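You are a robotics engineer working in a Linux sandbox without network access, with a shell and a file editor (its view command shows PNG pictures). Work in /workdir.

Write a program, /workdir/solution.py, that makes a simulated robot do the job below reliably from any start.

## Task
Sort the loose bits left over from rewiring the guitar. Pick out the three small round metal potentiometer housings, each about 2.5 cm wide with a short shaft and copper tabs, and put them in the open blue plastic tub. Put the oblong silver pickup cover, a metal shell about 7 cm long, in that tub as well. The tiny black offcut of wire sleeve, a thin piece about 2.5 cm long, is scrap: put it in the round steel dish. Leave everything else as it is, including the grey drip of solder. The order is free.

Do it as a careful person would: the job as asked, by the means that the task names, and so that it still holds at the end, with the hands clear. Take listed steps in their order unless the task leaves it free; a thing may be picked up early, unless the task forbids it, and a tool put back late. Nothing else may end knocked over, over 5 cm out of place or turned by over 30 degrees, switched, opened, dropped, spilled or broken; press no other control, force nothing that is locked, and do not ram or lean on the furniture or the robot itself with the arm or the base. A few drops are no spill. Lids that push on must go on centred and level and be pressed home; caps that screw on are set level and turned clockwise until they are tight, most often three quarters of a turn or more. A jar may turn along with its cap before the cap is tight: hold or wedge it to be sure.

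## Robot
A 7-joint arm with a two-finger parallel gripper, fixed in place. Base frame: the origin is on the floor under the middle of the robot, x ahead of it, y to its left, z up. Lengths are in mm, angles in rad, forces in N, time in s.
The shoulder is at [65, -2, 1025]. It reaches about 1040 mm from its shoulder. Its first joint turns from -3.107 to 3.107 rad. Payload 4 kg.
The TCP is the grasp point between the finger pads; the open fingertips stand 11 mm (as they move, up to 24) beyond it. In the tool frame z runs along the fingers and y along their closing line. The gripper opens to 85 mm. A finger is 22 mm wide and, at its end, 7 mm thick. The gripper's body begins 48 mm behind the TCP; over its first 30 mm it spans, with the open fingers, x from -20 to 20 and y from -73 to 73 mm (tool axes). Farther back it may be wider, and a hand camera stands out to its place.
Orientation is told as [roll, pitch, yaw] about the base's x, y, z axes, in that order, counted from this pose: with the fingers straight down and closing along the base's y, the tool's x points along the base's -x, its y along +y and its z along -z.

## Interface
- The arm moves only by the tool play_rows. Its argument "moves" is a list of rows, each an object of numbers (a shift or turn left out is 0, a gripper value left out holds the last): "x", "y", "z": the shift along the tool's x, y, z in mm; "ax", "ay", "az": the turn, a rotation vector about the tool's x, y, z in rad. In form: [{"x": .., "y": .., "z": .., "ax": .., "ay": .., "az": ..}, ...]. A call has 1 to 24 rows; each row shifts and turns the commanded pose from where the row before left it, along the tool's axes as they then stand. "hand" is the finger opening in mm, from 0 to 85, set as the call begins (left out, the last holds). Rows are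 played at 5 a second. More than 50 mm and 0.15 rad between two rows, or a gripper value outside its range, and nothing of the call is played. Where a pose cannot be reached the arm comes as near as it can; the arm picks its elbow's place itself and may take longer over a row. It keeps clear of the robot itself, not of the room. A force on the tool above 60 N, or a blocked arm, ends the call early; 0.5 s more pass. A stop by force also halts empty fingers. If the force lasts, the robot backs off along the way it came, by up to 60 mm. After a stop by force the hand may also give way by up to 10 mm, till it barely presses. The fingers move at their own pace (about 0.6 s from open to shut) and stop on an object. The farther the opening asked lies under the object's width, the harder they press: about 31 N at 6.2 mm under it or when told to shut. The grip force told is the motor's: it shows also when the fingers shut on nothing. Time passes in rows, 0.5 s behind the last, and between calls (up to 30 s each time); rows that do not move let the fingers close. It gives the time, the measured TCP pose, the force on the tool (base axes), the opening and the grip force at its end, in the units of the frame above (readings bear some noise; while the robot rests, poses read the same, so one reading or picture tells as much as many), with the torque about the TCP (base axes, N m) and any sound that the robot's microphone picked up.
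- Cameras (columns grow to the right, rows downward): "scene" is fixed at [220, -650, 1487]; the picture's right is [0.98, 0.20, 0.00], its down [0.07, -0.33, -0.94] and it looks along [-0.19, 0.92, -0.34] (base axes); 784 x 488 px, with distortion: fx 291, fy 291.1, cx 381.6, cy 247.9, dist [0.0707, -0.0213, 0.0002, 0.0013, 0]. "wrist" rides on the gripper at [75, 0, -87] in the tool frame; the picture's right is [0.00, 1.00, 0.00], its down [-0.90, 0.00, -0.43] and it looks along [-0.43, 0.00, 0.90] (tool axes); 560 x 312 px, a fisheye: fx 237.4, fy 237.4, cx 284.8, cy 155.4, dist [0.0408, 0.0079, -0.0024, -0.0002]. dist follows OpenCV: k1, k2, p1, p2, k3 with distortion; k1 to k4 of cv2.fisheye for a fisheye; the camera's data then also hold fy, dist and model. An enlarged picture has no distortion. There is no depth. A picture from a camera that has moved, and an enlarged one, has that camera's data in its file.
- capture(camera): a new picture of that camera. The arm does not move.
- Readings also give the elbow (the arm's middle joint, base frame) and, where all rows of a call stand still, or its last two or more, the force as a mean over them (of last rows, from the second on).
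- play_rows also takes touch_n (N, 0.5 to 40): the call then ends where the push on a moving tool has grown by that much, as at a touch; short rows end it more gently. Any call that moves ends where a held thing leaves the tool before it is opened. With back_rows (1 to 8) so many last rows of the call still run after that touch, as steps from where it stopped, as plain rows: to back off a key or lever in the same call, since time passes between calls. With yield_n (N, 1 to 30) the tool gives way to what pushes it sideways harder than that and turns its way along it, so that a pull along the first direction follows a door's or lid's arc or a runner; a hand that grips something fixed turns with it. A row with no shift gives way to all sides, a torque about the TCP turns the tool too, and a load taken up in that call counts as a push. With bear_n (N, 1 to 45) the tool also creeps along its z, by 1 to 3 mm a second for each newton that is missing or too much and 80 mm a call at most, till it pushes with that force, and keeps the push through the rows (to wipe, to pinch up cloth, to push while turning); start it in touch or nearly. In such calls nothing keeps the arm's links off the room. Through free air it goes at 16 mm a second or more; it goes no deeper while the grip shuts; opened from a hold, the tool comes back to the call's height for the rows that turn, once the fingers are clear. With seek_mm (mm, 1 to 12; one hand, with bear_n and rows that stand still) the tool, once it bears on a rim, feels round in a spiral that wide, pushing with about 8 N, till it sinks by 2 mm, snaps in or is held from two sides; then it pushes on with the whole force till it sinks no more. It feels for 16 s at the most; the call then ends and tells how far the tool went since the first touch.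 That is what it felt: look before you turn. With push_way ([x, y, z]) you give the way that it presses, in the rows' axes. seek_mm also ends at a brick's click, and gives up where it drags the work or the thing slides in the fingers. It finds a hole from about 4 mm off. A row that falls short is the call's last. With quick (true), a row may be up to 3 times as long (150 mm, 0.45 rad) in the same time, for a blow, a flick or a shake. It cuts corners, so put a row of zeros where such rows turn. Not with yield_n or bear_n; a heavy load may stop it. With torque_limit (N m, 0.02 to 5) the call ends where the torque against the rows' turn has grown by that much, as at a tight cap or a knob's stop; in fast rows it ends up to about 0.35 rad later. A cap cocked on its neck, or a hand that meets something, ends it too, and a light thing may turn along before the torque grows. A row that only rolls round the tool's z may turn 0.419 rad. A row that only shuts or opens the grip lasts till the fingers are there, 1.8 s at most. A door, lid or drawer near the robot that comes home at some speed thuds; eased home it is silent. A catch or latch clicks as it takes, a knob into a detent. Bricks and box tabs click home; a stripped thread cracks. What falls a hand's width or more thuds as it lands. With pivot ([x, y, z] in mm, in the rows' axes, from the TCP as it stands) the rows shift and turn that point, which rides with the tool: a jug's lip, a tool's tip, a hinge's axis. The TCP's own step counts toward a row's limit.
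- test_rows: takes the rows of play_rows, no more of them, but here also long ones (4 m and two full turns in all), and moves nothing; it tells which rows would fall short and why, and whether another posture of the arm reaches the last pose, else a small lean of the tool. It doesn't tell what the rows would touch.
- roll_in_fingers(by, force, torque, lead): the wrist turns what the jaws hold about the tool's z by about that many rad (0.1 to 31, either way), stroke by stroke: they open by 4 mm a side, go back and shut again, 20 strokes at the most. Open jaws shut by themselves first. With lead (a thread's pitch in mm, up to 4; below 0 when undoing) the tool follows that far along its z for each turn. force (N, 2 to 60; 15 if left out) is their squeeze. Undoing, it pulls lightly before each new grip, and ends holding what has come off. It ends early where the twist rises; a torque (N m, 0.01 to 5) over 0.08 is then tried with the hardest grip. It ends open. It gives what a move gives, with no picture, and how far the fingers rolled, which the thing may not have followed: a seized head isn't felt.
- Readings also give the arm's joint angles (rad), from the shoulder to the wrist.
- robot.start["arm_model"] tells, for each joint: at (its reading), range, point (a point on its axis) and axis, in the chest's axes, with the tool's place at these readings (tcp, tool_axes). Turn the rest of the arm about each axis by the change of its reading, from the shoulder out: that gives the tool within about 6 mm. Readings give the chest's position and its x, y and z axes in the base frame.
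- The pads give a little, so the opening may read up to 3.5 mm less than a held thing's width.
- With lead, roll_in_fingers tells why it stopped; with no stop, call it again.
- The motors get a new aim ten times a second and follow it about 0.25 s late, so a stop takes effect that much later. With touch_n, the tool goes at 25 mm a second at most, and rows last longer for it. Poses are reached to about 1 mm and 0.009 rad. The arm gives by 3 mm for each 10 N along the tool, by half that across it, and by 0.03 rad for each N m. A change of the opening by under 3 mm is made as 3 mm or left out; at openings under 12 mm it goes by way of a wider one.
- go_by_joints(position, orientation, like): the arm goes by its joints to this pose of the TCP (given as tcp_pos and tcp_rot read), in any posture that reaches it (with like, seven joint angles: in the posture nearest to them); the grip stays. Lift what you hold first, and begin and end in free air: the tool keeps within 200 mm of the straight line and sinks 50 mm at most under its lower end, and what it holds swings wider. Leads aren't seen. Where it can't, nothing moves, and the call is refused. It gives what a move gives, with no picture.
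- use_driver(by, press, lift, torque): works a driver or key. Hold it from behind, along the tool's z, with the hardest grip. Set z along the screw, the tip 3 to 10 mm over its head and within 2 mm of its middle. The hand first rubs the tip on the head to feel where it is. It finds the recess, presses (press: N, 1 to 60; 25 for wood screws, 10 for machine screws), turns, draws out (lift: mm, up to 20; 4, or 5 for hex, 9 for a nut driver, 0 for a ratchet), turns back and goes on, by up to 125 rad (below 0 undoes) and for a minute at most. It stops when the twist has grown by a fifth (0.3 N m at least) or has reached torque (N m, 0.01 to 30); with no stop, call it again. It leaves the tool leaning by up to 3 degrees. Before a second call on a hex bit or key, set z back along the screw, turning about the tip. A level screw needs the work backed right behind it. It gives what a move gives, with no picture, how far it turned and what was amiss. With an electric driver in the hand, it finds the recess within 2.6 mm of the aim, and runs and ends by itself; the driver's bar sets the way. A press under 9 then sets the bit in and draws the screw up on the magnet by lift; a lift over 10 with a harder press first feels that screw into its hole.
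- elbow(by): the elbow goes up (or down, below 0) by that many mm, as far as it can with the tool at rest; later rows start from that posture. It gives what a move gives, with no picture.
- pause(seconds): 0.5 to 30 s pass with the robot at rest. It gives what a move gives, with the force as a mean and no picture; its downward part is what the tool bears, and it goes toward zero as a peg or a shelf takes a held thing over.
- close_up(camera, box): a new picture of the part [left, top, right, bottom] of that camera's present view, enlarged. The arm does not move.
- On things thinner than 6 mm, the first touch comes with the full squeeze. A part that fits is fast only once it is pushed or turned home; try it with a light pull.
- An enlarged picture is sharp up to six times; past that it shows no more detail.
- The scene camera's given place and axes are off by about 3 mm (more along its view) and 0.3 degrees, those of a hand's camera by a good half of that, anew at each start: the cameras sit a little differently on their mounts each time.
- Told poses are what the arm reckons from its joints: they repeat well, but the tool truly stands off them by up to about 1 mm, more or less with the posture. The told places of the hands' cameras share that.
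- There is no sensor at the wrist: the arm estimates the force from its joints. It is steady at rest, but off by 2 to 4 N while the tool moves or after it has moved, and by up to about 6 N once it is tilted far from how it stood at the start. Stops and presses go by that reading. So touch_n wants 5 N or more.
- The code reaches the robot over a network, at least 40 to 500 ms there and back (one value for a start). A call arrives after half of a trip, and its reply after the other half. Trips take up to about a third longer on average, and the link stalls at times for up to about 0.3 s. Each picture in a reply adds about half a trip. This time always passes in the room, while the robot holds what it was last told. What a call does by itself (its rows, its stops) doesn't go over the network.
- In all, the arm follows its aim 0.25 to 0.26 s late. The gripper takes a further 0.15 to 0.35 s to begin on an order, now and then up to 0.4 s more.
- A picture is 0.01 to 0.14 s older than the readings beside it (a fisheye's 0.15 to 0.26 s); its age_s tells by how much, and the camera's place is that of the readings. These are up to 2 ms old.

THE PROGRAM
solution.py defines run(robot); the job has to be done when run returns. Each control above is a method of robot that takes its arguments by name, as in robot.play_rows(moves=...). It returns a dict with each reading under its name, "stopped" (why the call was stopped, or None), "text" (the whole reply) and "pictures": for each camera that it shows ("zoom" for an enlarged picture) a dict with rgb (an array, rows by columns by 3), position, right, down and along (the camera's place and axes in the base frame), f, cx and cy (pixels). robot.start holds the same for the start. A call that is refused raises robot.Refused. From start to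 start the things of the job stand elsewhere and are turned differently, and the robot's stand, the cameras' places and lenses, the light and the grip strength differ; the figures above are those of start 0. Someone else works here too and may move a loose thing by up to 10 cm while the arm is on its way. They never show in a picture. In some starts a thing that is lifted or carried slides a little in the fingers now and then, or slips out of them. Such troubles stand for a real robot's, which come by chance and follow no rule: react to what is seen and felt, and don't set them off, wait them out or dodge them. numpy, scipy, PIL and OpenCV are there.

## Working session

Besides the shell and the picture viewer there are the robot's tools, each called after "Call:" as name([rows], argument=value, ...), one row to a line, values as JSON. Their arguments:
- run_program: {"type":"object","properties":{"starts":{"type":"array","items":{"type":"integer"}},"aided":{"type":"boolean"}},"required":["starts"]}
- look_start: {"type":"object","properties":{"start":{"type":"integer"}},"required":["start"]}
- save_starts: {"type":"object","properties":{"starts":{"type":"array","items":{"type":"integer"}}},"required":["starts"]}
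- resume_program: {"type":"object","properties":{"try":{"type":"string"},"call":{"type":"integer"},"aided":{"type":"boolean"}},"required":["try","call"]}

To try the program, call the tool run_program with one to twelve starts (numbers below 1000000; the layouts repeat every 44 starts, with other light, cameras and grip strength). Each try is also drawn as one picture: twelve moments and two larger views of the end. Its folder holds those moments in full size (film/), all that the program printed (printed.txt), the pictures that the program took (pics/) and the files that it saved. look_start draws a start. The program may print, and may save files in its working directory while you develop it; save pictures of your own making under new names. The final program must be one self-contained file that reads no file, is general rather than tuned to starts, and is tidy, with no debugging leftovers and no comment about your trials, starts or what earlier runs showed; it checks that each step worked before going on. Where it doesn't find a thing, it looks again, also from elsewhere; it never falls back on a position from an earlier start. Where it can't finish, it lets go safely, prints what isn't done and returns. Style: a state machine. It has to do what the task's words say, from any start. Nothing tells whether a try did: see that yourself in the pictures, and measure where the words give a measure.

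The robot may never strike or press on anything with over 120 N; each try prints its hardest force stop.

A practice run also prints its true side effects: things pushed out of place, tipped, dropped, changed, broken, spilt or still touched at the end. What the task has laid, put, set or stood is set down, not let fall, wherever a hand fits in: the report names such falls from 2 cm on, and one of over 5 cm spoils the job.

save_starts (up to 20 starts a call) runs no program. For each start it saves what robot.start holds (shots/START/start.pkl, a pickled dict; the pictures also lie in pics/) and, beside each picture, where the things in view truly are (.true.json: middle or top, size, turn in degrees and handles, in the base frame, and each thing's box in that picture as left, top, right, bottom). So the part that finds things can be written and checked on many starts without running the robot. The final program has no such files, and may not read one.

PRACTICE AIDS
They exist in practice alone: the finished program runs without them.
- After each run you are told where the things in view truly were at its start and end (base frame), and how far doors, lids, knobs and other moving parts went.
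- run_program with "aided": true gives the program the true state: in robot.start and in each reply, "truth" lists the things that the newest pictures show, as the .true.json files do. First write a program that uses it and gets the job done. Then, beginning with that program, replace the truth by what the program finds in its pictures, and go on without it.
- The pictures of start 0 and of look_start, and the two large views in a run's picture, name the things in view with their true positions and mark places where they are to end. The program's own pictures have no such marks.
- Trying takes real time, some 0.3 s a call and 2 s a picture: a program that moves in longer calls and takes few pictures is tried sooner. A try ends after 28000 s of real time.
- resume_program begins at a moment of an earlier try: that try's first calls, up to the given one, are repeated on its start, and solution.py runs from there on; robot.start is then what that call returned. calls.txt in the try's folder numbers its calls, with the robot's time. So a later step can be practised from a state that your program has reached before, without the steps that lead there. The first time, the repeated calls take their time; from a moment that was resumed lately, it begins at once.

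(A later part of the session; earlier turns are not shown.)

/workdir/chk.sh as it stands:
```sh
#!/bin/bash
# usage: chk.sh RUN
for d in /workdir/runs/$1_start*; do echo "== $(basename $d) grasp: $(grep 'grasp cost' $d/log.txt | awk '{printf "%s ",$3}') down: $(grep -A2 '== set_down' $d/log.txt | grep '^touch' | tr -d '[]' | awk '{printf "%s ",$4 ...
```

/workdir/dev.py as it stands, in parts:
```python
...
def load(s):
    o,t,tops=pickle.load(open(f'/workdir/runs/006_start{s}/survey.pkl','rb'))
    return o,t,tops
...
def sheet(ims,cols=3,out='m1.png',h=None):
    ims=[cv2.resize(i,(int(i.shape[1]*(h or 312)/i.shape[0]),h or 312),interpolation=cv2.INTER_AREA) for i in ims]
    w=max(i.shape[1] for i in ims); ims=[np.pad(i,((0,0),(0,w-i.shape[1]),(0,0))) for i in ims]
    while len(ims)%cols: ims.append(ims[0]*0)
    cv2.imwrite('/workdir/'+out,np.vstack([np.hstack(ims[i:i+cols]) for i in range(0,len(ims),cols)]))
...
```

Call:
run_program(starts=[641436,182763,190757,2659,7757,302072,310730,239211,240118,417188,452294])

```text
start 641436: the program ran to its end; ended at 353 s after 228 calls; force stops 0; side effects: none; picture: runs/017_start641436/film.png
truly, at the start (base frame, mm): spare pot middle [723.0, 232.0, 770.0], turned 102.0 degrees; parts tub middle [330.0, 570.0, 782.0], turned -90.0 degrees; spare pot middle [515.0, 314.0, 770.0], turned 158.0 degrees; spare pot middle [665.0, 133.0, 770.0], turned 176.0 degrees; pickup cover middle [671.0, 213.0, 767.0], turned 87.0 degrees; sleeve offcut middle [600.0, 232.0, 762.0], turned 15.0 degrees; steel parts dish middle [350.0, 300.0, 781.0], turned 180.0 degrees; extension lead middle [184.0, 308.0, 1494.0]; extension socket middle [368.0, 115.0, 783.0], turned -10.0 degrees; soldering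 iron plug middle [360.0, 70.0, 783.0], turned -10.0 degrees; angled jack plug middle [443.0, 426.0, 766.0], turned 85.0 degrees; dry tip sponge middle [464.0, 61.0, 811.0], turned 169.0 degrees
truly, at the end (base frame, mm): spare pot middle [349.0, 604.0, 774.0], turned 73.0 degrees; parts tub middle [330.0, 570.0, 782.0], turned -90.0 degrees; spare pot middle [331.0, 569.0, 774.0], turned 178.0 degrees; spare pot middle [311.0, 602.0, 774.0], turned 84.0 degrees; pickup cover middle [332.0, 539.0, 771.0], turned 0.0 degrees; sleeve offcut middle [350.0, 299.0, 776.0], turned 45.0 degrees; steel parts dish middle [350.0, 300.0, 781.0], turned 180.0 degrees; dry tip sponge middle [464.0, 61.0, 811.0], turned 169.0 degrees; soldering iron middle [447.0, -28.0, 835.0], turned -11.0 degrees; extension socket middle [368.0, 115.0, 783.0], turned -10.0 degrees; soldering iron plug middle [360.0, 70.0, 783.0], turned -10.0 degrees; soldering stand middle [449.0, -14.0, 804.0], turned 169.0 degrees; soldering iron cord middle [497.0, -2.0, 767.0]; marker pen cap middle [284.0, -31.0, 767.0], turned -172.0 degrees; marker pen middle [290.0, -77.0, 766.0], turned -172.0 degrees; drill chuck middle [768.0, 367.0, 958.0], turned to 0.0 degrees (shut 0.0, open 360.0)
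truly, parts that move: soldering iron switch slides from 0 (shut) to 8 (open) mm: 0 at the start, 0 to 0 on the way, 0 at the end; drill chuck turns from 0 (shut) to 360 (open) degrees: 0 at the start, 0 to 0 on the way, 0 at the end; drill clutch ring turns from 0 (shut) to 180 (open) degrees: 0 at the start, 0 to 0 on the way, 0 at the end; drill trigger slides from 0 (shut) to 7 (open) mm: -0 at the start, -0 to -0 on the way, -0 at the end; drill battery release latch turns from 0 (shut) to 12 (open) degrees: -0 at the start, -0 to -0 on the way, -0 at the end; tuner power key slides from 0 (shut) to 2 (open) mm: -0 at the start, -0 to -0 on the way, -0 at the end; drill direction switch slides from -4 (shut) to 4 (open) mm: -4 at the start, -4 to -4 on the way, -4 at the end; sixth string tuning peg turns from 0 (shut) to 360 (open) degrees: 0 at the start, 0 to 0 on the way, 0 at the end
Done: the pots and the cover are in the tub, the offcut is in the dish.

start 182763: the simulator could not run this start; take another

start 190757: the program ran to its end; ended at 453 s after 293 calls; force stops 0; side effects: none; picture: runs/017_start190757/film.png
truly, at the start (base frame, mm): spare pot middle [690.0, 179.0, 770.0], turned -75.0 degrees; parts tub middle [330.0, 520.0, 782.0], turned -90.0 degrees; spare pot middle [662.0, 226.0, 770.0], turned 9.0 degrees; spare pot middle [509.0, 244.0, 770.0], turned -89.0 degrees; pickup cover middle [600.0, 250.0, 767.0], turned -100.0 degrees; steel parts dish middle [350.0, 250.0, 781.0], turned 180.0 degrees; soldering iron switch middle [442.0, -103.0, 846.0], slid to 0.0 (shut 0.0, open 8.0); soldering iron middle [446.0, -78.0, 835.0], turned -11.0 degrees; dry tip sponge middle [464.0, 11.0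, 811.0], turned 169.0 degrees; soldering stand middle [449.0, -64.0, 804.0], turned 169.0 degrees; soldering iron cord middle [497.0, -52.0, 767.0]; soldering iron plug middle [360.0, 20.0, 783.0], turned -10.0 degrees; extension socket middle [368.0, 65.0, 783.0], turned -10.0 degrees; marker pen middle [290.0, -127.0, 766.0], turned -172.0 degrees; marker pen cap middle [284.0, -81.0, 767.0], turned -172.0 degrees; wiring jig middle [640.0, -260.0, 777.0], turned 180.0 degrees
truly, at the end (base frame, mm): spare pot middle [354.0, 491.0, 774.0], turned -87.0 degrees; parts tub middle [330.0, 520.0, 782.0], turned -90.0 degrees; spare pot middle [312.0, 490.0, 774.0], turned -73.0 degrees; spare pot middle [330.0, 521.0, 774.0], turned 3.0 degrees; pickup cover middle [330.0, 553.0, 771.0], turned -179.0 degrees; sleeve offcut middle [353.0, 256.0, 776.0], turned 60.0 degrees; steel parts dish middle [350.0, 250.0, 781.0], turned 180.0 degrees; dry tip sponge middle [464.0, 11.0, 811.0], turned 169.0 degrees; extension socket middle [368.0, 65.0, 783.0], turned -10.0 degrees; soldering iron plug middle [360.0, 20.0, 783.0], turned -10.0 degrees; soldering iron middle [446.0, -78.0, 835.0], turned -11.0 degrees; soldering stand middle [449.0, -64.0, 804.0], turned 169.0 degrees; soldering iron cord middle [497.0, -52.0, 767.0]; marker pen cap middle [284.0, -81.0, 767.0], turned -172.0 degrees; angled jack plug middle [443.0, 376.0, 766.0], turned 85.0 degrees; drill chuck middle [768.0, 317.0, 958.0], turned to 0.0 degrees (shut 0.0, open 360.0)
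truly, parts that move: soldering iron switch slides from 0 (shut) to 8 (open) mm: 0 at the start, 0 to 0 on the way, 0 at the end; drill chuck turns from 0 (shut) to 360 (open) degrees: 0 at the start, 0 to 0 on the way, 0 at the end; drill clutch ring turns from 0 (shut) to 180 (open) degrees: 0 at the start, 0 to 0 on the way, 0 at the end; drill trigger slides from 0 (shut) to 7 (open) mm: -0 at the start, -0 to -0 on the way, -0 at the end; drill battery release latch turns from 0 (shut) to 12 (open) degrees: -0 at the start, -0 to -0 on the way, -0 at the end; tuner power key slides from 0 (shut) to 2 (open) mm: -0 at the start, -0 to -0 on the way, -0 at the end; sixth string tuning peg turns from 0 (shut) to 360 (open) degrees: 0 at the start, 0 to 0 on the way, 0 at the end; drill direction switch slides from -4 (shut) to 4 (open) mm: -4 at the start, -4 to -4 on the way, -4 at the end
Done: the pots and the cover are in the tub, the offcut is in the dish.

start 2659: the program ran to its end; ended at 417 s after 263 calls; force stops 0; side effects: none; picture: runs/017_start2659/film.png
truly, at the start (base frame, mm): spare pot middle [592.0, 267.0, 770.0], turned -43.0 degrees; parts tub middle [330.0, 520.0, 782.0], turned -90.0 degrees; spare pot middle [672.0, 200.0, 770.0], turned 7.0 degrees; spare pot middle [566.0, 223.0, 770.0], turned 15.0 degrees; pickup cover middle [489.0, 236.0, 767.0], turned -93.0 degrees; steel parts dish middle [350.0, 250.0, 781.0], turned 180.0 degrees; dry tip sponge middle [464.0, 11.0, 811.0], turned 169.0 degrees; extension socket middle [368.0, 65.0, 783.0], turned -10.0 degrees; soldering iron switch middle [442.0, -103.0, 846.0], slid to 0.0 (shut 0.0, open 8.0); soldering iron plug middle [360.0, 20.0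, 783.0], turned -10.0 degrees; soldering iron middle [446.0, -78.0, 835.0], turned -11.0 degrees; soldering stand middle [449.0, -64.0, 804.0], turned 169.0 degrees; soldering iron cord middle [497.0, -52.0, 767.0]; marker pen cap middle [284.0, -81.0, 767.0], turned -172.0 degrees; angled jack plug middle [443.0, 376.0, 766.0], turned 85.0 degrees; marker pen middle [290.0, -127.0, 766.0], turned -172.0 degrees
truly, at the end (base frame, mm): spare pot middle [324.0, 517.0, 774.0], turned 2.0 degrees; parts tub middle [330.0, 520.0, 782.0], turned -90.0 degrees; spare pot middle [352.0, 490.0, 774.0], turned -73.0 degrees; spare pot middle [309.0, 488.0, 774.0], turned -103.0 degrees; pickup cover middle [329.0, 552.0, 771.0], turned -180.0 degrees; sleeve offcut middle [344.0, 260.0, 776.0], turned 104.0 degrees; steel parts dish middle [350.0, 250.0, 781.0], turned 180.0 degrees; dry tip sponge middle [464.0, 11.0, 811.0], turned 169.0 degrees; extension socket middle [368.0, 65.0, 783.0], turned -10.0 degrees; soldering iron plug middle [360.0, 20.0, 783.0], turned -10.0 degrees; soldering iron middle [446.0, -78.0, 835.0], turned -11.0 degrees; soldering stand middle [449.0, -64.0, 804.0], turned 169.0 degrees; soldering iron cord middle [497.0, -52.0, 767.0]; marker pen cap middle [284.0, -81.0, 767.0], turned -172.0 degrees; angled jack plug middle [443.0, 376.0, 766.0], turned 85.0 degrees; drill chuck middle [768.0, 317.0, 958.0], turned to 0.0 degrees (shut 0.0, open 360.0)
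truly, parts that move: soldering iron switch slides from 0 (shut) to 8 (open) mm: 0 at the start, 0 to 0 on the way, 0 at the end; drill chuck turns from 0 (shut) to 360 (open) degrees: 0 at the start, 0 to 0 on the way, 0 at the end; drill clutch ring turns from 0 (shut) to 180 (open) degrees: 0 at the start, 0 to 0 on the way, 0 at the end; drill trigger slides from 0 (shut) to 7 (open) mm: -0 at the start, -0 to -0 on the way, -0 at the end; drill direction switch slides from -4 (shut) to 4 (open) mm: -4 at the start, -4 to -4 on the way, -4 at the end; drill battery release latch turns from 0 (shut) to 12 (open) degrees: -0 at the start, -0 to -0 on the way, -0 at the end; sixth string tuning peg turns from 0 (shut) to 360 (open) degrees: 0 at the start, 0 to 0 on the way, 0 at the end; fifth string tuning peg turns from 0 (shut) to 360 (open) degrees: 0 at the start, 0 to 0 on the way, 0 at the end
Done: the pots and the cover are in the tub, the offcut is in the dish.

start 7757: the program ran to its end; ended at 412 s after 239 calls; force stops 0; side effects: none; picture: runs/017_start7757/film.png
truly, at the start (base frame, mm): spare pot middle [534.0, 313.0, 770.0], turned -37.0 degrees; parts tub middle [380.0, 620.0, 782.0], turned -90.0 degrees; spare pot middle [718.0, 287.0, 770.0], turned -14.0 degrees; spare pot middle [829.0, 307.0, 770.0], turned -70.0 degrees; pickup cover middle [837.0, 245.0, 767.0], turned -166.0 degrees; steel parts dish middle [400.0, 350.0, 781.0], turned 180.0 degrees; dry tip sponge middle [514.0, 112.0, 811.0], turned 169.0 degrees; soldering iron middle [497.0, 22.0, 835.0], turned -11.0 degrees; extension socket middle [418.0, 165.0, 783.0], turned -10.0 degrees; soldering iron plug middle [410.0, 121.0, 783.0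], turned -10.0 degrees; soldering stand middle [499.0, 36.0, 804.0], turned 169.0 degrees; soldering iron cord middle [547.0, 48.0, 767.0]; marker pen cap middle [334.0, 19.0, 767.0], turned -172.0 degrees; marker pen middle [340.0, -27.0, 766.0], turned -172.0 degrees; angled jack plug middle [493.0, 476.0, 766.0], turned 85.0 degrees
truly, at the end (base frame, mm): spare pot middle [403.0, 648.0, 774.0], turned -84.0 degrees; parts tub middle [381.0, 617.0, 782.0], turned -90.0 degrees; spare pot middle [362.0, 648.0, 774.0], turned -68.0 degrees; spare pot middle [389.0, 620.0, 774.0], turned -48.0 degrees; pickup cover middle [382.0, 589.0, 771.0], turned -180.0 degrees; sleeve offcut middle [406.0, 350.0, 776.0], turned -15.0 degrees; steel parts dish middle [400.0, 350.0, 781.0], turned -180.0 degrees; soldering iron middle [497.0, 22.0, 835.0], turned -11.0 degrees; dry tip sponge middle [514.0, 112.0, 811.0], turned 169.0 degrees; soldering iron plug middle [410.0, 121.0, 783.0], turned -10.0 degrees; extension socket middle [418.0, 165.0, 783.0], turned -10.0 degrees; soldering stand middle [499.0, 36.0, 804.0], turned 169.0 degrees; soldering iron cord middle [547.0, 48.0, 767.0]; marker pen cap middle [334.0, 19.0, 767.0], turned -172.0 degrees; marker pen middle [340.0, -27.0, 766.0], turned -172.0 degrees
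truly, parts that move: soldering iron switch slides from 0 (shut) to 8 (open) mm: 0 at the start, 0 to 0 on the way, 0 at the end; drill chuck turns from 0 (shut) to 360 (open) degrees: 0 at the start, 0 to 0 on the way, 0 at the end; drill clutch ring turns from 0 (shut) to 180 (open) degrees: 0 at the start, 0 to 0 on the way, 0 at the end; drill trigger slides from 0 (shut) to 7 (open) mm: -0 at the start, -0 to -0 on the way, -0 at the end; drill battery release latch turns from 0 (shut) to 12 (open) degrees: -0 at the start, -0 to -0 on the way, -0 at the end; drill direction switch slides from -4 (shut) to 4 (open) mm: -4 at the start, -4 to -4 on the way, -4 at the end; sixth string tuning peg turns from 0 (shut) to 360 (open) degrees: 0 at the start, 0 to 0 on the way, 0 at the end; fifth string tuning peg turns from 0 (shut) to 360 (open) degrees: 0 at the start, 0 to 0 on the way, 0 at the end
Done: the pots and the cover are in the tub, the offcut is in the dish.

start 302072: the program ran to its end; ended at 428 s after 262 calls; force stops 0; side effects: none; picture: runs/017_start302072/film.png
truly, at the start (base frame, mm): spare pot middle [506.0, 298.0, 770.0], turned 76.0 degrees; parts tub middle [330.0, 570.0, 782.0], turned -90.0 degrees; spare pot middle [500.0, 254.0, 770.0], turned -40.0 degrees; spare pot middle [685.0, 243.0, 770.0], turned -35.0 degrees; pickup cover middle [619.0, 284.0, 767.0], turned -41.0 degrees; sleeve offcut middle [756.0, 273.0, 762.0], turned 18.0 degrees; steel parts dish middle [350.0, 300.0, 781.0], turned 180.0 degrees; extension socket middle [368.0, 115.0, 783.0], turned -10.0 degrees; angled jack plug middle [443.0, 426.0, 766.0], turned 85.0 degrees; soldering iron plug middle [360.0, 71.0,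 783.0], turned -10.0 degrees; dry tip sponge middle [464.0, 62.0, 811.0], turned 169.0 degrees; small pick bag middle [503.0, 528.0, 769.0], turned 175.0 degrees; soldering iron switch middle [442.0, -53.0, 846.0], slid to 0.0 (shut 0.0, open 8.0); soldering stand middle [449.0, -14.0, 804.0], turned 169.0 degrees; soldering iron middle [447.0, -28.0, 835.0], turned -11.0 degrees; guitar lead middle [547.0, 533.0, 764.0]
truly, at the end (base frame, mm): spare pot middle [309.0, 542.0, 774.0], turned 36.0 degrees; parts tub middle [330.0, 570.0, 782.0], turned -90.0 degrees; spare pot middle [329.0, 567.0, 774.0], turned -34.0 degrees; spare pot middle [341.0, 534.0, 774.0], turned 87.0 degrees; pickup cover middle [329.0, 606.0, 771.0], turned 2.0 degrees; sleeve offcut middle [326.0, 319.0, 776.0], turned 135.0 degrees; steel parts dish middle [350.0, 300.0, 781.0], turned -180.0 degrees; dry tip sponge middle [464.0, 62.0, 811.0], turned 169.0 degrees; soldering iron middle [447.0, -28.0, 835.0], turned -11.0 degrees; extension socket middle [368.0, 115.0, 783.0], turned -10.0 degrees; soldering iron plug middle [360.0, 71.0, 783.0], turned -10.0 degrees; soldering stand middle [449.0, -14.0, 804.0], turned 169.0 degrees; soldering iron cord middle [497.0, -2.0, 767.0]; marker pen cap middle [284.0, -31.0, 767.0], turned -172.0 degrees; marker pen middle [290.0, -77.0, 766.0], turned -172.0 degrees; drill chuck middle [768.0, 367.0, 958.0], turned to 0.0 degrees (shut 0.0, open 360.0)
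truly, parts that move: soldering iron switch slides from 0 (shut) to 8 (open) mm: 0 at the start, 0 to 0 on the way, 0 at the end; drill chuck turns from 0 (shut) to 360 (open) degrees: 0 at the start, 0 to 0 on the way, 0 at the end; drill clutch ring turns from 0 (shut) to 180 (open) degrees: 0 at the start, 0 to 0 on the way, 0 at the end; drill trigger slides from 0 (shut) to 7 (open) mm: -0 at the start, -0 to -0 on the way, -0 at the end; drill battery release latch turns from 0 (shut) to 12 (open) degrees: -0 at the start, -0 to -0 on the way, -0 at the end; sixth string tuning peg turns from 0 (shut) to 360 (open) degrees: 0 at the start, 0 to 0 on the way, 0 at the end; drill direction switch slides from -4 (shut) to 4 (open) mm: -4 at the start, -4 to -4 on the way, -4 at the end; tuner power key slides from 0 (shut) to 2 (open) mm: -0 at the start, -0 to -0 on the way, -0 at the end
Done: the pots and the cover are in the tub, the offcut is in the dish.

start 310730: the program ran to its end; ended at 439 s after 227 calls; force stops 0; side effects: none; picture: runs/017_start310730/film.png
truly, at the start (base frame, mm): spare pot middle [662.0, 240.0, 770.0], turned 87.0 degrees; parts tub middle [330.0, 620.0, 782.0], turned -90.0 degrees; spare pot middle [468.0, 299.0, 770.0], turned 68.0 degrees; spare pot middle [687.0, 130.0, 770.0], turned -116.0 degrees; pickup cover middle [729.0, 241.0, 767.0], turned 7.0 degrees; steel parts dish middle [350.0, 350.0, 781.0], turned 180.0 degrees; soldering iron middle [447.0, 22.0, 835.0], turned -11.0 degrees; dry tip sponge middle [464.0, 111.0, 811.0], turned 169.0 degrees; soldering stand middle [449.0, 36.0, 804.0], turned 169.0 degrees; soldering iron plug middle [360.0, 120.0, 783.0], turned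 -10.0 degrees; extension socket middle [368.0, 165.0, 783.0], turned -10.0 degrees; soldering iron cord middle [497.0, 48.0, 767.0]; marker pen cap middle [284.0, 19.0, 767.0], turned -172.0 degrees; marker pen middle [290.0, -27.0, 766.0], turned -172.0 degrees
truly, at the end (base frame, mm): spare pot middle [309.0, 654.0, 774.0], turned 80.0 degrees; parts tub middle [330.0, 620.0, 782.0], turned -90.0 degrees; spare pot middle [330.0, 626.0, 774.0], turned 1.0 degrees; spare pot middle [354.0, 654.0, 774.0], turned -86.0 degrees; pickup cover middle [332.0, 590.0, 771.0], turned 0.0 degrees; sleeve offcut middle [355.0, 356.0, 776.0], turned 60.0 degrees; steel parts dish middle [350.0, 350.0, 781.0], turned 180.0 degrees; soldering iron middle [447.0, 22.0, 835.0], turned -11.0 degrees; dry tip sponge middle [464.0, 111.0, 811.0], turned 169.0 degrees; soldering stand middle [449.0, 36.0, 804.0], turned 169.0 degrees; soldering iron plug middle [360.0, 120.0, 783.0], turned -10.0 degrees; extension socket middle [368.0, 165.0, 783.0], turned -10.0 degrees; soldering iron cord middle [497.0, 48.0, 767.0]; marker pen cap middle [284.0, 19.0, 767.0], turned -172.0 degrees; marker pen middle [290.0, -27.0, 766.0], turned -172.0 degrees; wiring jig middle [640.0, -160.0, 777.0], turned 180.0 degrees
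truly, parts that move: drill chuck turns from 0 (shut) to 360 (open) degrees: 0 at the start, 0 to 0 on the way, 0 at the end; soldering iron switch slides from 0 (shut) to 8 (open) mm: 0 at the start, 0 to 0 on the way, 0 at the end; drill clutch ring turns from 0 (shut) to 180 (open) degrees: 0 at the start, 0 to 0 on the way, 0 at the end; drill trigger slides from 0 (shut) to 7 (open) mm: -0 at the start, -0 to -0 on the way, -0 at the end; drill battery release latch turns from 0 (shut) to 12 (open) degrees: -0 at the start, -0 to -0 on the way, -0 at the end; drill direction switch slides from -4 (shut) to 4 (open) mm: -4 at the start, -4 to -4 on the way, -4 at the end; sixth string tuning peg turns from 0 (shut) to 360 (open) degrees: 0 at the start, 0 to 0 on the way, 0 at the end; fifth string tuning peg turns from 0 (shut) to 360 (open) degrees: 0 at the start, 0 to 0 on the way, 0 at the end
Done: the pots and the cover are in the tub, the offcut is in the dish.

start 239211: the program ran to its end; ended at 402 s after 221 calls; force stops 0; side effects: none; picture: runs/017_start239211/film.png
truly, at the start (base frame, mm): spare pot middle [505.0, 345.0, 770.0], turned 49.0 degrees; parts tub middle [330.0, 620.0, 782.0], turned -90.0 degrees; spare pot middle [578.0, 335.0, 770.0], turned 86.0 degrees; spare pot middle [713.0, 329.0, 770.0], turned 35.0 degrees; pickup cover middle [637.0, 348.0, 767.0], turned -85.0 degrees; steel parts dish middle [350.0, 350.0, 781.0], turned 180.0 degrees; angled jack plug middle [443.0, 476.0, 766.0], turned 85.0 degrees; extension socket middle [368.0, 165.0, 783.0], turned -10.0 degrees; soldering iron plug middle [360.0, 120.0, 783.0], turned -10.0 degrees; dry tip sponge middle [464.0, 111.0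, 811.0], turned 169.0 degrees; small pick bag middle [503.0, 578.0, 769.0], turned 175.0 degrees; extension lead middle [190.0, 355.0, 1494.0]
truly, at the end (base frame, mm): spare pot middle [349.0, 652.0, 774.0], turned 75.0 degrees; parts tub middle [330.0, 618.0, 782.0], turned -90.0 degrees; spare pot middle [332.0, 625.0, 774.0], turned -4.0 degrees; spare pot middle [312.0, 650.0, 774.0], turned 101.0 degrees; pickup cover middle [330.0, 588.0, 771.0], turned 0.0 degrees; sleeve offcut middle [358.0, 350.0, 776.0], turned -180.0 degrees; steel parts dish middle [350.0, 350.0, 781.0], turned 180.0 degrees; soldering iron middle [447.0, 22.0, 835.0], turned -11.0 degrees; dry tip sponge middle [464.0, 111.0, 811.0], turned 169.0 degrees; soldering stand middle [449.0, 36.0, 804.0], turned 169.0 degrees; soldering iron plug middle [340.0, 120.0, 783.0], turned -6.0 degrees; soldering iron cord middle [496.0, 48.0, 767.0]; extension socket middle [345.0, 165.0, 783.0], turned -6.0 degrees; marker pen cap middle [284.0, 19.0, 767.0], turned -172.0 degrees; marker pen middle [290.0, -27.0, 766.0], turned -172.0 degrees; wiring jig middle [640.0, -160.0, 777.0], turned 180.0 degrees
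truly, parts that move: drill chuck turns from 0 (shut) to 360 (open) degrees: 0 at the start, 0 to 0 on the way, 0 at the end; soldering iron switch slides from 0 (shut) to 8 (open) mm: 0 at the start, 0 to 0 on the way, 0 at the end; amplifier power switch turns from -22 (shut) to 22 (open) degrees: -22 at the start, -22 to -22 on the way, -22 at the end; drill clutch ring turns from 0 (shut) to 180 (open) degrees: 0 at the start, 0 to 0 on the way, 0 at the end; drill trigger slides from 0 (shut) to 7 (open) mm: -0 at the start, -0 to -0 on the way, -0 at the end; drill battery release latch turns from 0 (shut) to 12 (open) degrees: -0 at the start, -0 to -0 on the way, -0 at the end; drill direction switch slides from -4 (shut) to 4 (open) mm: -4 at the start, -4 to -4 on the way, -4 at the end; sixth string tuning peg turns from 0 (shut) to 360 (open) degrees: 0 at the start, 0 to 0 on the way, 0 at the end
Done: the pots and the cover are in the tub, the offcut is in the dish.

start 240118: the program ran to its end; ended at 430 s after 267 calls; force stops 0; side effects: none; picture: runs/017_start240118/film.png
truly, at the start (base frame, mm): spare pot middle [666.0, 310.0, 770.0], turned -132.0 degrees; parts tub middle [330.0, 570.0, 782.0], turned -90.0 degrees; spare pot middle [681.0, 256.0, 770.0], turned 108.0 degrees; spare pot middle [590.0, 250.0, 770.0], turned -10.0 degrees; pickup cover middle [757.0, 242.0, 767.0], turned -57.0 degrees; steel parts dish middle [350.0, 300.0, 781.0], turned 180.0 degrees; dry tip sponge middle [464.0, 61.0, 811.0], turned 169.0 degrees; extension socket middle [368.0, 115.0, 783.0], turned -10.0 degrees; soldering iron switch middle [442.0, -53.0, 846.0], slid to 0.0 (shut 0.0, open 8.0); soldering iron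 plug middle [360.0, 70.0, 783.0], turned -10.0 degrees; soldering iron middle [447.0, -28.0, 835.0], turned -11.0 degrees; soldering stand middle [449.0, -14.0, 804.0], turned 169.0 degrees; soldering iron cord middle [497.0, -2.0, 767.0]; marker pen cap middle [284.0, -31.0, 767.0], turned -172.0 degrees; marker pen middle [290.0, -77.0, 766.0], turned -172.0 degrees; angled jack plug middle [443.0, 426.0, 766.0], turned 85.0 degrees
truly, at the end (base frame, mm): spare pot middle [330.0, 569.0, 780.0], turned -15.0 degrees; parts tub middle [330.0, 570.0, 782.0], turned -90.0 degrees; spare pot middle [317.0, 602.0, 774.0], turned -75.0 degrees; spare pot middle [355.0, 599.0, 774.0], turned -90.0 degrees; pickup cover middle [325.0, 539.0, 771.0], turned 1.0 degrees; sleeve offcut middle [346.0, 311.0, 776.0], turned -60.0 degrees; steel parts dish middle [350.0, 300.0, 781.0], turned 180.0 degrees; dry tip sponge middle [464.0, 61.0, 811.0], turned 169.0 degrees; soldering iron middle [447.0, -28.0, 835.0], turned -11.0 degrees; extension socket middle [368.0, 115.0, 783.0], turned -10.0 degrees; soldering iron plug middle [360.0, 70.0, 783.0], turned -10.0 degrees; soldering stand middle [449.0, -14.0, 804.0], turned 169.0 degrees; soldering iron cord middle [497.0, -2.0, 767.0]; marker pen cap middle [284.0, -31.0, 767.0], turned -172.0 degrees; marker pen middle [290.0, -77.0, 766.0], turned -172.0 degrees; drill chuck middle [768.0, 367.0, 958.0], turned to 0.0 degrees (shut 0.0, open 360.0)
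truly, parts that move: soldering iron switch slides from 0 (shut) to 8 (open) mm: 0 at the start, 0 to 0 on the way, 0 at the end; drill chuck turns from 0 (shut) to 360 (open) degrees: 0 at the start, 0 to 0 on the way, 0 at the end; drill clutch ring turns from 0 (shut) to 180 (open) degrees: 0 at the start, 0 to 0 on the way, 0 at the end; drill trigger slides from 0 (shut) to 7 (open) mm: -0 at the start, -0 to -0 on the way, -0 at the end; drill battery release latch turns from 0 (shut) to 12 (open) degrees: -0 at the start, -0 to -0 on the way, -0 at the end; sixth string tuning peg turns from 0 (shut) to 360 (open) degrees: 0 at the start, 0 to 0 on the way, 0 at the end; drill direction switch slides from -4 (shut) to 4 (open) mm: -4 at the start, -4 to -4 on the way, -4 at the end; tuner power key slides from 0 (shut) to 2 (open) mm: -0 at the start, -0 to -0 on the way, -0 at the end
Done: the pots and the cover are in the tub, the offcut is in the dish.

start 417188: the program ran to its end; ended at 385 s after 252 calls; force stops 0; side effects: none; picture: runs/017_start417188/film.png
truly, at the start (base frame, mm): spare pot middle [706.0, 142.0, 770.0], turned -97.0 degrees; parts tub middle [380.0, 520.0, 782.0], turned -90.0 degrees; spare pot middle [630.0, 196.0, 770.0], turned -19.0 degrees; spare pot middle [668.0, 252.0, 770.0], turned -53.0 degrees; pickup cover middle [808.0, 233.0, 767.0], turned -102.0 degrees; steel parts dish middle [400.0, 250.0, 781.0], turned 180.0 degrees; soldering iron middle [496.0, -78.0, 835.0], turned -11.0 degrees; dry tip sponge middle [514.0, 11.0, 811.0], turned 169.0 degrees; soldering iron plug middle [410.0, 20.0, 783.0], turned -10.0 degrees; extension socket middle [418.0, 65.0, 783.0], turned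 -10.0 degrees; soldering stand middle [499.0, -64.0, 804.0], turned 169.0 degrees; soldering iron cord middle [547.0, -52.0, 767.0]; marker pen cap middle [334.0, -81.0, 767.0], turned -172.0 degrees; marker pen middle [340.0, -127.0, 766.0], turned -172.0 degrees; wiring jig middle [690.0, -260.0, 777.0], turned 180.0 degrees
truly, at the end (base frame, mm): spare pot middle [404.0, 553.0, 774.0], turned -85.0 degrees; parts tub middle [380.0, 520.0, 782.0], turned -90.0 degrees; spare pot middle [359.0, 547.0, 774.0], turned 90.0 degrees; spare pot middle [375.0, 567.0, 779.0], turned -8.0 degrees; pickup cover middle [380.0, 496.0, 771.0], turned -180.0 degrees; sleeve offcut middle [404.0, 256.0, 776.0], turned 30.0 degrees; steel parts dish middle [400.0, 250.0, 781.0], turned 180.0 degrees; dry tip sponge middle [514.0, 11.0, 811.0], turned 169.0 degrees; extension socket middle [418.0, 65.0, 783.0], turned -10.0 degrees; soldering iron plug middle [410.0, 20.0, 783.0], turned -10.0 degrees; soldering iron middle [496.0, -78.0, 835.0], turned -11.0 degrees; soldering stand middle [499.0, -64.0, 804.0], turned 169.0 degrees; soldering iron cord middle [547.0, -52.0, 767.0]; marker pen cap middle [334.0, -81.0, 767.0], turned -172.0 degrees; marker pen middle [340.0, -127.0, 766.0], turned -172.0 degrees; angled jack plug middle [493.0, 376.0, 766.0], turned 85.0 degrees
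truly, parts that move: drill chuck turns from 0 (shut) to 360 (open) degrees: 0 at the start, 0 to 0 on the way, 0 at the end; soldering iron switch slides from 0 (shut) to 8 (open) mm: 0 at the start, 0 to 0 on the way, 0 at the end; drill clutch ring turns from 0 (shut) to 180 (open) degrees: 0 at the start, 0 to 0 on the way, 0 at the end; drill trigger slides from 0 (shut) to 7 (open) mm: -0 at the start, -0 to -0 on the way, -0 at the end; drill battery release latch turns from 0 (shut) to 12 (open) degrees: -0 at the start, -0 to -0 on the way, -0 at the end; tuner power key slides from 0 (shut) to 2 (open) mm: -0 at the start, -0 to -0 on the way, -0 at the end; sixth string tuning peg turns from 0 (shut) to 360 (open) degrees: 0 at the start, 0 to 0 on the way, 0 at the end; fifth string tuning peg turns from 0 (shut) to 360 (open) degrees: 0 at the start, 0 to 0 on the way, 0 at the end
Done: the pots and the cover are in the tub, the offcut is in the dish.

start 452294: the simulator could not run this start; take another
```

```bash
cd /workdir && ./chk.sh 017 150; head -4 runs/017_start239211/calls.txt; ls runs/017_start239211/pics | head; ls runs/017_start239211/film
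```

```text
== 017_start190757 grasp: 0.5 1.1 2.3 1.7 0.3 0.3 0.3 0.3  down: 4.13 -0. 2.05 0.05 0.1 
STOP stopped in row 5: the held thing left the tool; the commande [659.7  205.   828.    -1.68   0.05   0.5 ] [ 0.23 -0.35  0.67  0.    0.    0.  ] [0
SLIP [659.7 205.  828.   -1.7   0.1   0.5]
STOP stopped in row 4: the held thing left the tool; the commande [456.5  319.6  837.7   -3.16   0.12  -0.01] [ 59.21 -94.61  -5.54  -0.35   0.03  -0.
SLIP [456.5 319.6 837.7  -3.2   0.1  -0. ]
STOP stopped in row 5: the held thing left the tool; the commande [701.4   99.6  830.8   -1.98   0.05   0.11] [-0.46  0.4   0.27  0.    0.    0.  ] [0
SLIP [701.4  99.6 830.8  -2.    0.    0.1]
contents [([-32.0, 21.0], 524), ([-30.0, -21.0], 504), ([-2.0, -0.0], 510), ([33.0, 0.0], 1806)] [1, 3, 1]
== 017_start239211 grasp: 2.6 6.0 0.3 0.3 0.3  down: 0.07 -0.78 -0.78 -0.19 -0.24 
contents [([-32.0, -0.0], 1882), ([2.0, -2.0], 506), ([32.0, 15.0], 496), ([33.0, -23.0], 498)] [1, 3, 1]
== 017_start240118 grasp: 16.0 2.4 0.3 4.9 4.2 2.4  down: -0.05 0.35 -0.88 10.34 0.15 
STOP stopped in row 5: the held thing left the tool; the commande [801.1  183.3  824.3   -1.92   0.21   0.58] [-0.51 -0.32  0.08  0.01 -0.01 -0.  ] [0
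SLIP [801.1 183.3 824.3  -1.9   0.2   0.6]
contents [([-28.0, 5.0], 2156), ([31.0, 16.0], 495), ([29.0, -21.0], 483)] [1, 3, 1]
== 017_start2659 grasp: 0.3 1.6 0.5 0.3 1.9 4.1  down: -1.06 -0.83 -1.27 -0.11 -0.13 
FAILED PICK
contents [([-20.0, 16.0], 1050), ([-31.0, -18.0], 504), ([31.0, 2.0], 1793)] [1, 3, 1]
== 017_start302072 grasp: 0.5 2.5 2.3 2.3 1.1 10.6  down: 3.43 -0.03 0.6 -0.29 -0.3 
STOP stopped in row 1: the held thing left the tool; the commande [497.9  297.9  830.7   -2.3    0.08   0.09] [  78.14 -139.78  -14.6     0.34    0.03
SLIP [497.9 297.9 830.7  -2.3   0.1   0.1]
contents [([-19.0, 12.0], 1068), ([-38.0, -15.0], 520), ([35.0, 1.0], 1823)] [1, 3, 1]
== 017_start310730 grasp: 0.5 0.3 0.3 0.3 0.3  down: -0.43 -0.91 -0.57 -0.31 -0.22 
contents [([-24.0, -1.0], 2394), ([32.0, 18.0], 483), ([33.0, -20.0], 494)] [1, 3, 1]
== 017_start417188 grasp: 7.4 0.3 0.3 1.1 3.4 0.5  down: -0.92 -0.77 -0.77 4.61 -0.25 
FAILED LOOK
contents [([-26.0, -1.0], 1790), ([30.0, -1.0], 1181)] [1, 3, 1]
== 017_start641436 grasp: 1.1 3.9 0.3 0.3 2.1  down: 3.28 -1.46 -1.21 -0.39 -0.33 
contents [([-25.0, -2.0], 2347), ([31.0, 16.0], 497), ([32.0, -22.0], 498)] [1, 3, 1]
== 017_start7757 grasp: 2.1 1.0 0.3 6.1 0.3 0.3  down: 0.37 -0.93 -0.67 2.54 0.78 
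STOP stopped in row 5: the held thing left the tool; the commande [719.4  203.3  830.6   -3.64   0.11  -0.06] [ 0.02 -0.27  0.16  0.    0.    0.  ] [0
SLIP [719.4 203.3 830.6  -3.6   0.1  -0.1]
contents [([-23.0, -3.0], 2320), ([28.0, 21.0], 488), ([29.0, -19.0], 476)] [1, 3, 1]
1 1.7 s play_rows
2 5.3 s play_rows
3 14.2 s go_by_joints
4 16.6 s elbow
000_scene.json
000_scene.png
000_wrist.json
000_wrist.png
008_wrist.json
008_wrist.png
011_wrist.json
011_wrist.png
012_zoom.json
012_zoom.png
00_0s.png
01_27s.png
02_44s.png
03_80s.png
04_98s.png
05_128s.png
06_151s.png
07_188s.png
08_226s.png
09_281s.png
10_331s.png
11_402s.png
```

View /workdir/runs/017_start239211/film.png

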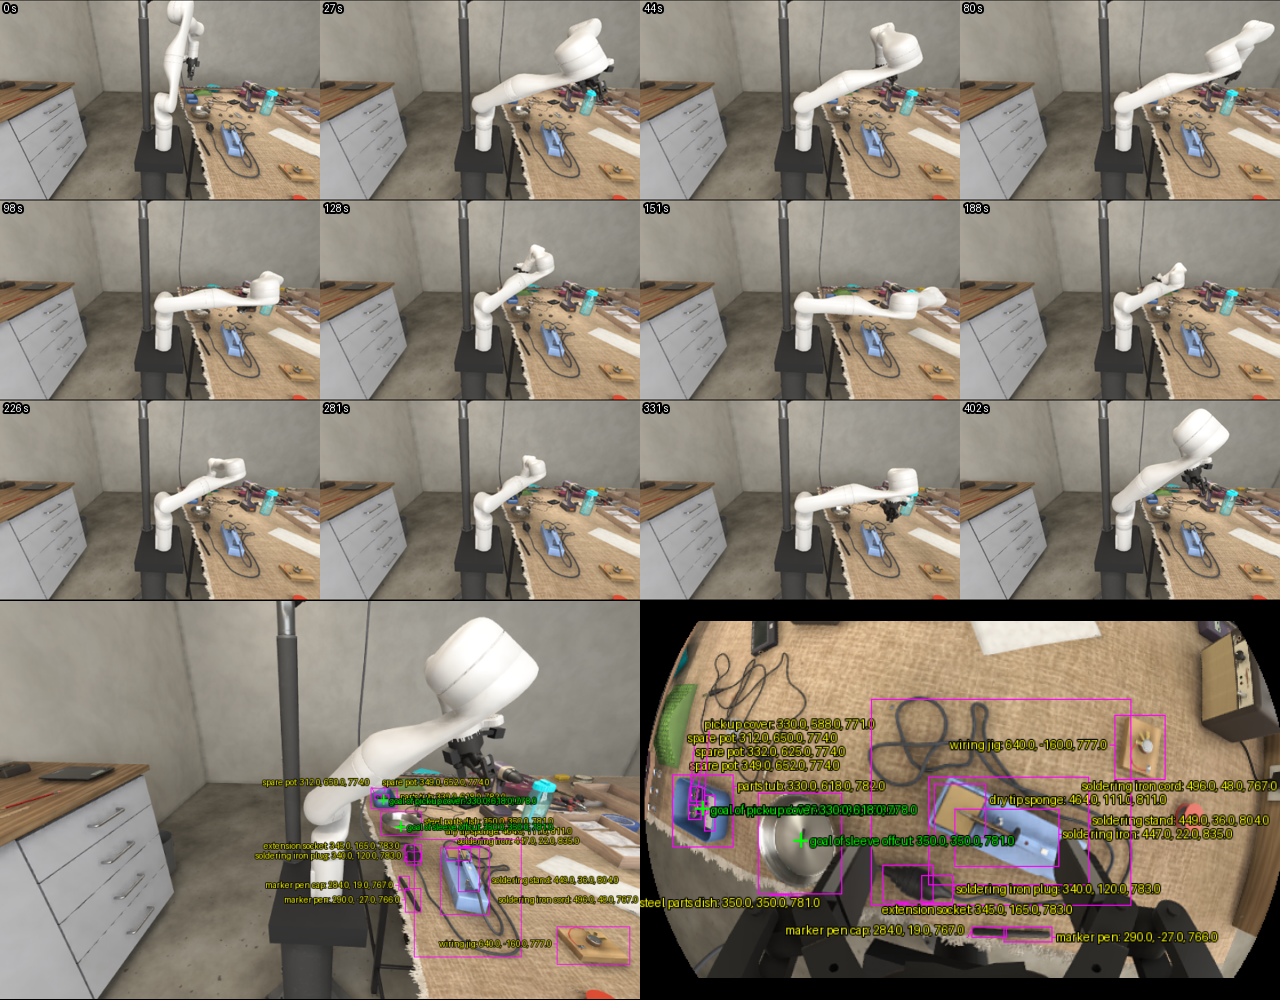

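Call:
save_starts(starts=[239211,641436,302072])

```text
shots/239211: start.pkl, pics/000_scene.true.json, pics/000_wrist.true.json
shots/641436: start.pkl, pics/000_scene.true.json, pics/000_wrist.true.json
shots/302072: start.pkl, pics/000_scene.true.json, pics/000_wrist.true.json
```

```bash
cd /workdir && python3 - <<'E'
import pickle,glob,numpy as np,json,cv2
for n in (239211,641436,302072,7,20,32,0,3):
    s=pickle.load(open(f'shots/{n}/start.pkl','rb'))
    p=np.array(s['tcp_pos'])
    print(n,s['tcp_pos'],np.round(s['tcp_rot'],2),s['joint angles'],s['elbow'],'az',round(np.arctan2(p[1]+2,p[0]-65),2),'r',round(np.hypot(p[1]+2,p[0]-65)))
    for c in ('scene','wrist'):
        t=json.load(open(f'shots/{n}/pics/000_{c}.true.json'))
        t=t if isinstance(t,list) else t.get('things',t)
        for x in t:
            if 'extension' in str(x.get('name','')): print('   ',c,x)
from dev import sheet
ims=[]
for n in (239211,641436,7):
    s=pickle.load(open(f'shots/{n}/start.pkl','rb'))
    ims+= [s['pictures'][c]['rgb'][...,::-1].copy() for c in ('scene','wrist')]
sheet(ims,2,h=420)
E
```

```text
239211 [249.8, 385.8, 1051.2] [0. 0. 0.] [1.096, 0.297, -0.021, 1.487, 0.007, 1.358, 2.023] [120.9, 107.0, 1426.9] az 1.13 r 430
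    scene {'name': 'extension socket', 'centre': [368.0, 165.0, 783.0], 'size': [47.0, 47.0, 66.0], 'yaw': -10.0, 'tilt': 90, 'foot_top_z': [760.0, 807.0], 'box': [504, 298, 524, 319]}
    scene {'name': 'extension lead', 'centre': [190.0, 355.0, 1494.0], 'corners': [[374.0, 197.0, 783.0], [376.0, 211.0, 780.0], [221.0, 378.0, 956.0], [161.0, 379.0, 2410.0]], 'top_z': 2410.0, 'box': [443, 170, 511, 300]}
    wrist {'name': 'extension socket', 'centre': [368.0, 165.0, 783.0], 'size': [47.0, 47.0, 66.0], 'yaw': -10.0, 'tilt': 90, 'foot_top_z': [760.0, 807.0], 'box': [143, 152, 182, 180]}
    wrist {'name': 'extension lead', 'centre': [190.0, 355.0, 1494.0], 'corners': [[374.0, 197.0, 783.0], [376.0, 211.0, 780.0], [221.0, 378.0, 956.0], [161.0, 379.0, 2410.0]], 'top_z': 2410.0, 'box': [0, 3, 279, 198]}
641436 [232.6, 295.6, 1114.1] [0. 0. 0.] [1.021, 0.068, -0.019, 1.569, 0.002, 1.504, 2.101] [80.1, 21.8, 1445.2] az 1.06 r 342
    scene {'name': 'extension lead', 'centre': [184.0, 308.0, 1494.0], 'corners': [[374.0, 147.0, 783.0], [376.0, 161.0, 780.0], [156.0, 334.0, 1441.0], [156.0, 331.0, 1286.0]], 'top_z': 2410.0, 'box': [275, -1, 493, 236]}
    scene {'name': 'extension socket', 'centre': [368.0, 115.0, 783.0], 'size': [47.0, 47.0, 66.0], 'yaw': -10.0, 'tilt': 90, 'foot_top_z': [760.0, 807.0], 'box': [254, 189, 282, 226]}
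    wrist {'name': 'extension lead', 'centre': [184.0, 308.0, 1494.0], 'corners': [[374.0, 147.0, 783.0], [376.0, 161.0, 780.0], [156.0, 334.0, 1441.0], [156.0, 331.0, 1286.0]], 'top_z': 2410.0, 'box': [212, 11, 570, 165]}
    wrist {'name': 'extension socket', 'centre': [368.0, 115.0, 783.0], 'size': [47.0, 47.0, 66.0], 'yaw': -10.0, 'tilt': 90, 'foot_top_z': [760.0, 807.0], 'box': [178, 147, 213, 171]}
302072 [362.1, 283.7, 1025.7] [ 0.  0. -0.] [0.651, 0.281, -0.133, 1.597, 0.038, 1.265, 2.351] [155.7, 65.9, 1429.1] az 0.77 r 412
    scene {'name': 'extension socket', 'centre': [368.0, 115.0, 783.0], 'size': [47.0, 47.0, 66.0], 'yaw': -10.0, 'tilt': 90, 'foot_top_z': [760.0, 807.0], 'box': [273, 156, 296, 183]}
    wrist {'name': 'extension socket', 'centre': [368.0, 115.0, 783.0], 'size': [47.0, 47.0, 66.0], 'yaw': -10.0, 'tilt': 90, 'foot_top_z': [760.0, 807.0], 'box': [143, 89, 193, 125]}
7 [257.0, 356.9, 1079.3] [0. 0. 0.] [1.025, 0.232, -0.051, 1.484, 0.012, 1.424, 2.068] [114.9, 80.0, 1434.0] az 1.08 r 407
    scene {'name': 'extension socket', 'centre': [368.0, 115.0, 783.0], 'size': [47.0, 47.0, 66.0], 'yaw': -10.0, 'tilt': 90, 'foot_top_z': [760.0, 807.0], 'box': [316, 386, 338, 415]}
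    scene {'name': 'extension lead', 'centre': [194.0, 305.0, 1494.0], 'corners': [[374.0, 147.0, 783.0], [376.0, 161.0, 780.0], [226.0, 329.0, 955.0], [160.0, 329.0, 2410.0]], 'top_z': 2410.0, 'box': [158, -4, 320, 411]}
    wrist {'name': 'extension socket', 'centre': [368.0, 115.0, 783.0], 'size': [47.0, 47.0, 66.0], 'yaw': -10.0, 'tilt': 90, 'foot_top_z': [760.0, 807.0], 'box': [141, 142, 178, 168]}
    wrist {'name': 'extension lead', 'centre': [194.0, 305.0, 1494.0], 'corners': [[374.0, 147.0, 783.0], [376.0, 161.0, 780.0], [226.0, 329.0, 955.0], [160.0, 329.0, 2410.0]], 'top_z': 2410.0, 'box': [-1, 26, 261, 161]}
20 [296.0, 373.5, 1021.1] [ 0. -0. -0.] [1.005, 0.34, 0.002, 1.524, 0.0, 1.276, 2.136] [140.0, 116.0, 1421.0] az 1.02 r 441
    scene {'name': 'extension socket', 'centre': [418.0, 115.0, 783.0], 'size': [47.0, 47.0, 66.0], 'yaw': -10.0, 'tilt': 90, 'foot_top_z': [760.0, 807.0], 'box': [355, 317, 374, 342]}
    wrist {'name': 'extension socket', 'centre': [418.0, 115.0, 783.0], 'size': [47.0, 47.0, 66.0], 'yaw': -10.0, 'tilt': 90, 'foot_top_z': [760.0, 807.0], 'box': [116, 162, 156, 191]}
32 [282.1, 363.0, 1101.9] [0. 0. 0.] [1.033, 0.267, 0.021, 1.365, -0.007, 1.51, 2.129] [122.2, 93.0, 1431.0] az 1.03 r 425
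    scene {'name': 'extension lead', 'centre': [194.0, 258.0, 1494.0], 'corners': [[374.0, 97.0, 783.0], [376.0, 111.0, 780.0], [226.0, 280.0, 956.0], [160.0, 279.0, 2410.0]], 'top_z': 2410.0, 'box': [187, -3, 354, 455]}
    wrist {'name': 'extension lead', 'centre': [194.0, 258.0, 1494.0], 'corners': [[374.0, 97.0, 783.0], [376.0, 111.0, 780.0], [226.0, 280.0, 956.0], [160.0, 279.0, 2410.0]], 'top_z': 2410.0, 'box': [-1, -56, 227, 149]}
0 [251.4, 410.5, 1054.1] [0. 0. 0.] [1.105, 0.349, -0.038, 1.401, 0.014, 1.389, 1.998] [129.0, 126.1, 1419.9] az 1.15 r 453
3 [198.6, 414.6, 1051.2] [0. 0. 0.] [1.227, 0.314, -0.024, 1.463, 0.009, 1.365, 1.888] [109.0, 119.9, 1425.0] az 1.26 r 437
    scene {'name': 'extension socket', 'centre': [367.0, 165.0, 783.0], 'size': [47.0, 47.0, 66.0], 'yaw': -8.0, 'tilt': 90, 'foot_top_z': [760.0, 807.0], 'box': [241, 334, 264, 359]}
    scene {'name': 'extension lead', 'centre': [190.0, 352.0, 1494.0], 'corners': [[371.0, 197.0, 783.0], [373.0, 211.0, 780.0], [161.0, 379.0, 2410.0], [161.0, 379.0, 2410.0]], 'top_z': 2410.0, 'box': [96, 178, 245, 359]}
    wrist {'name': 'extension socket', 'centre': [367.0, 165.0, 783.0], 'size': [47.0, 47.0, 66.0], 'yaw': -8.0, 'tilt': 90, 'foot_top_z': [760.0, 807.0], 'box': [137, 175, 170, 202]}
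    wrist {'name': 'extension lead', 'centre': [190.0, 352.0, 1494.0], 'corners': [[371.0, 197.0, 783.0], [373.0, 211.0, 780.0], [161.0, 379.0, 2410.0], [161.0, 379.0, 2410.0]], 'top_z': 2410.0, 'box': [0, 107, 260, 425]}
```

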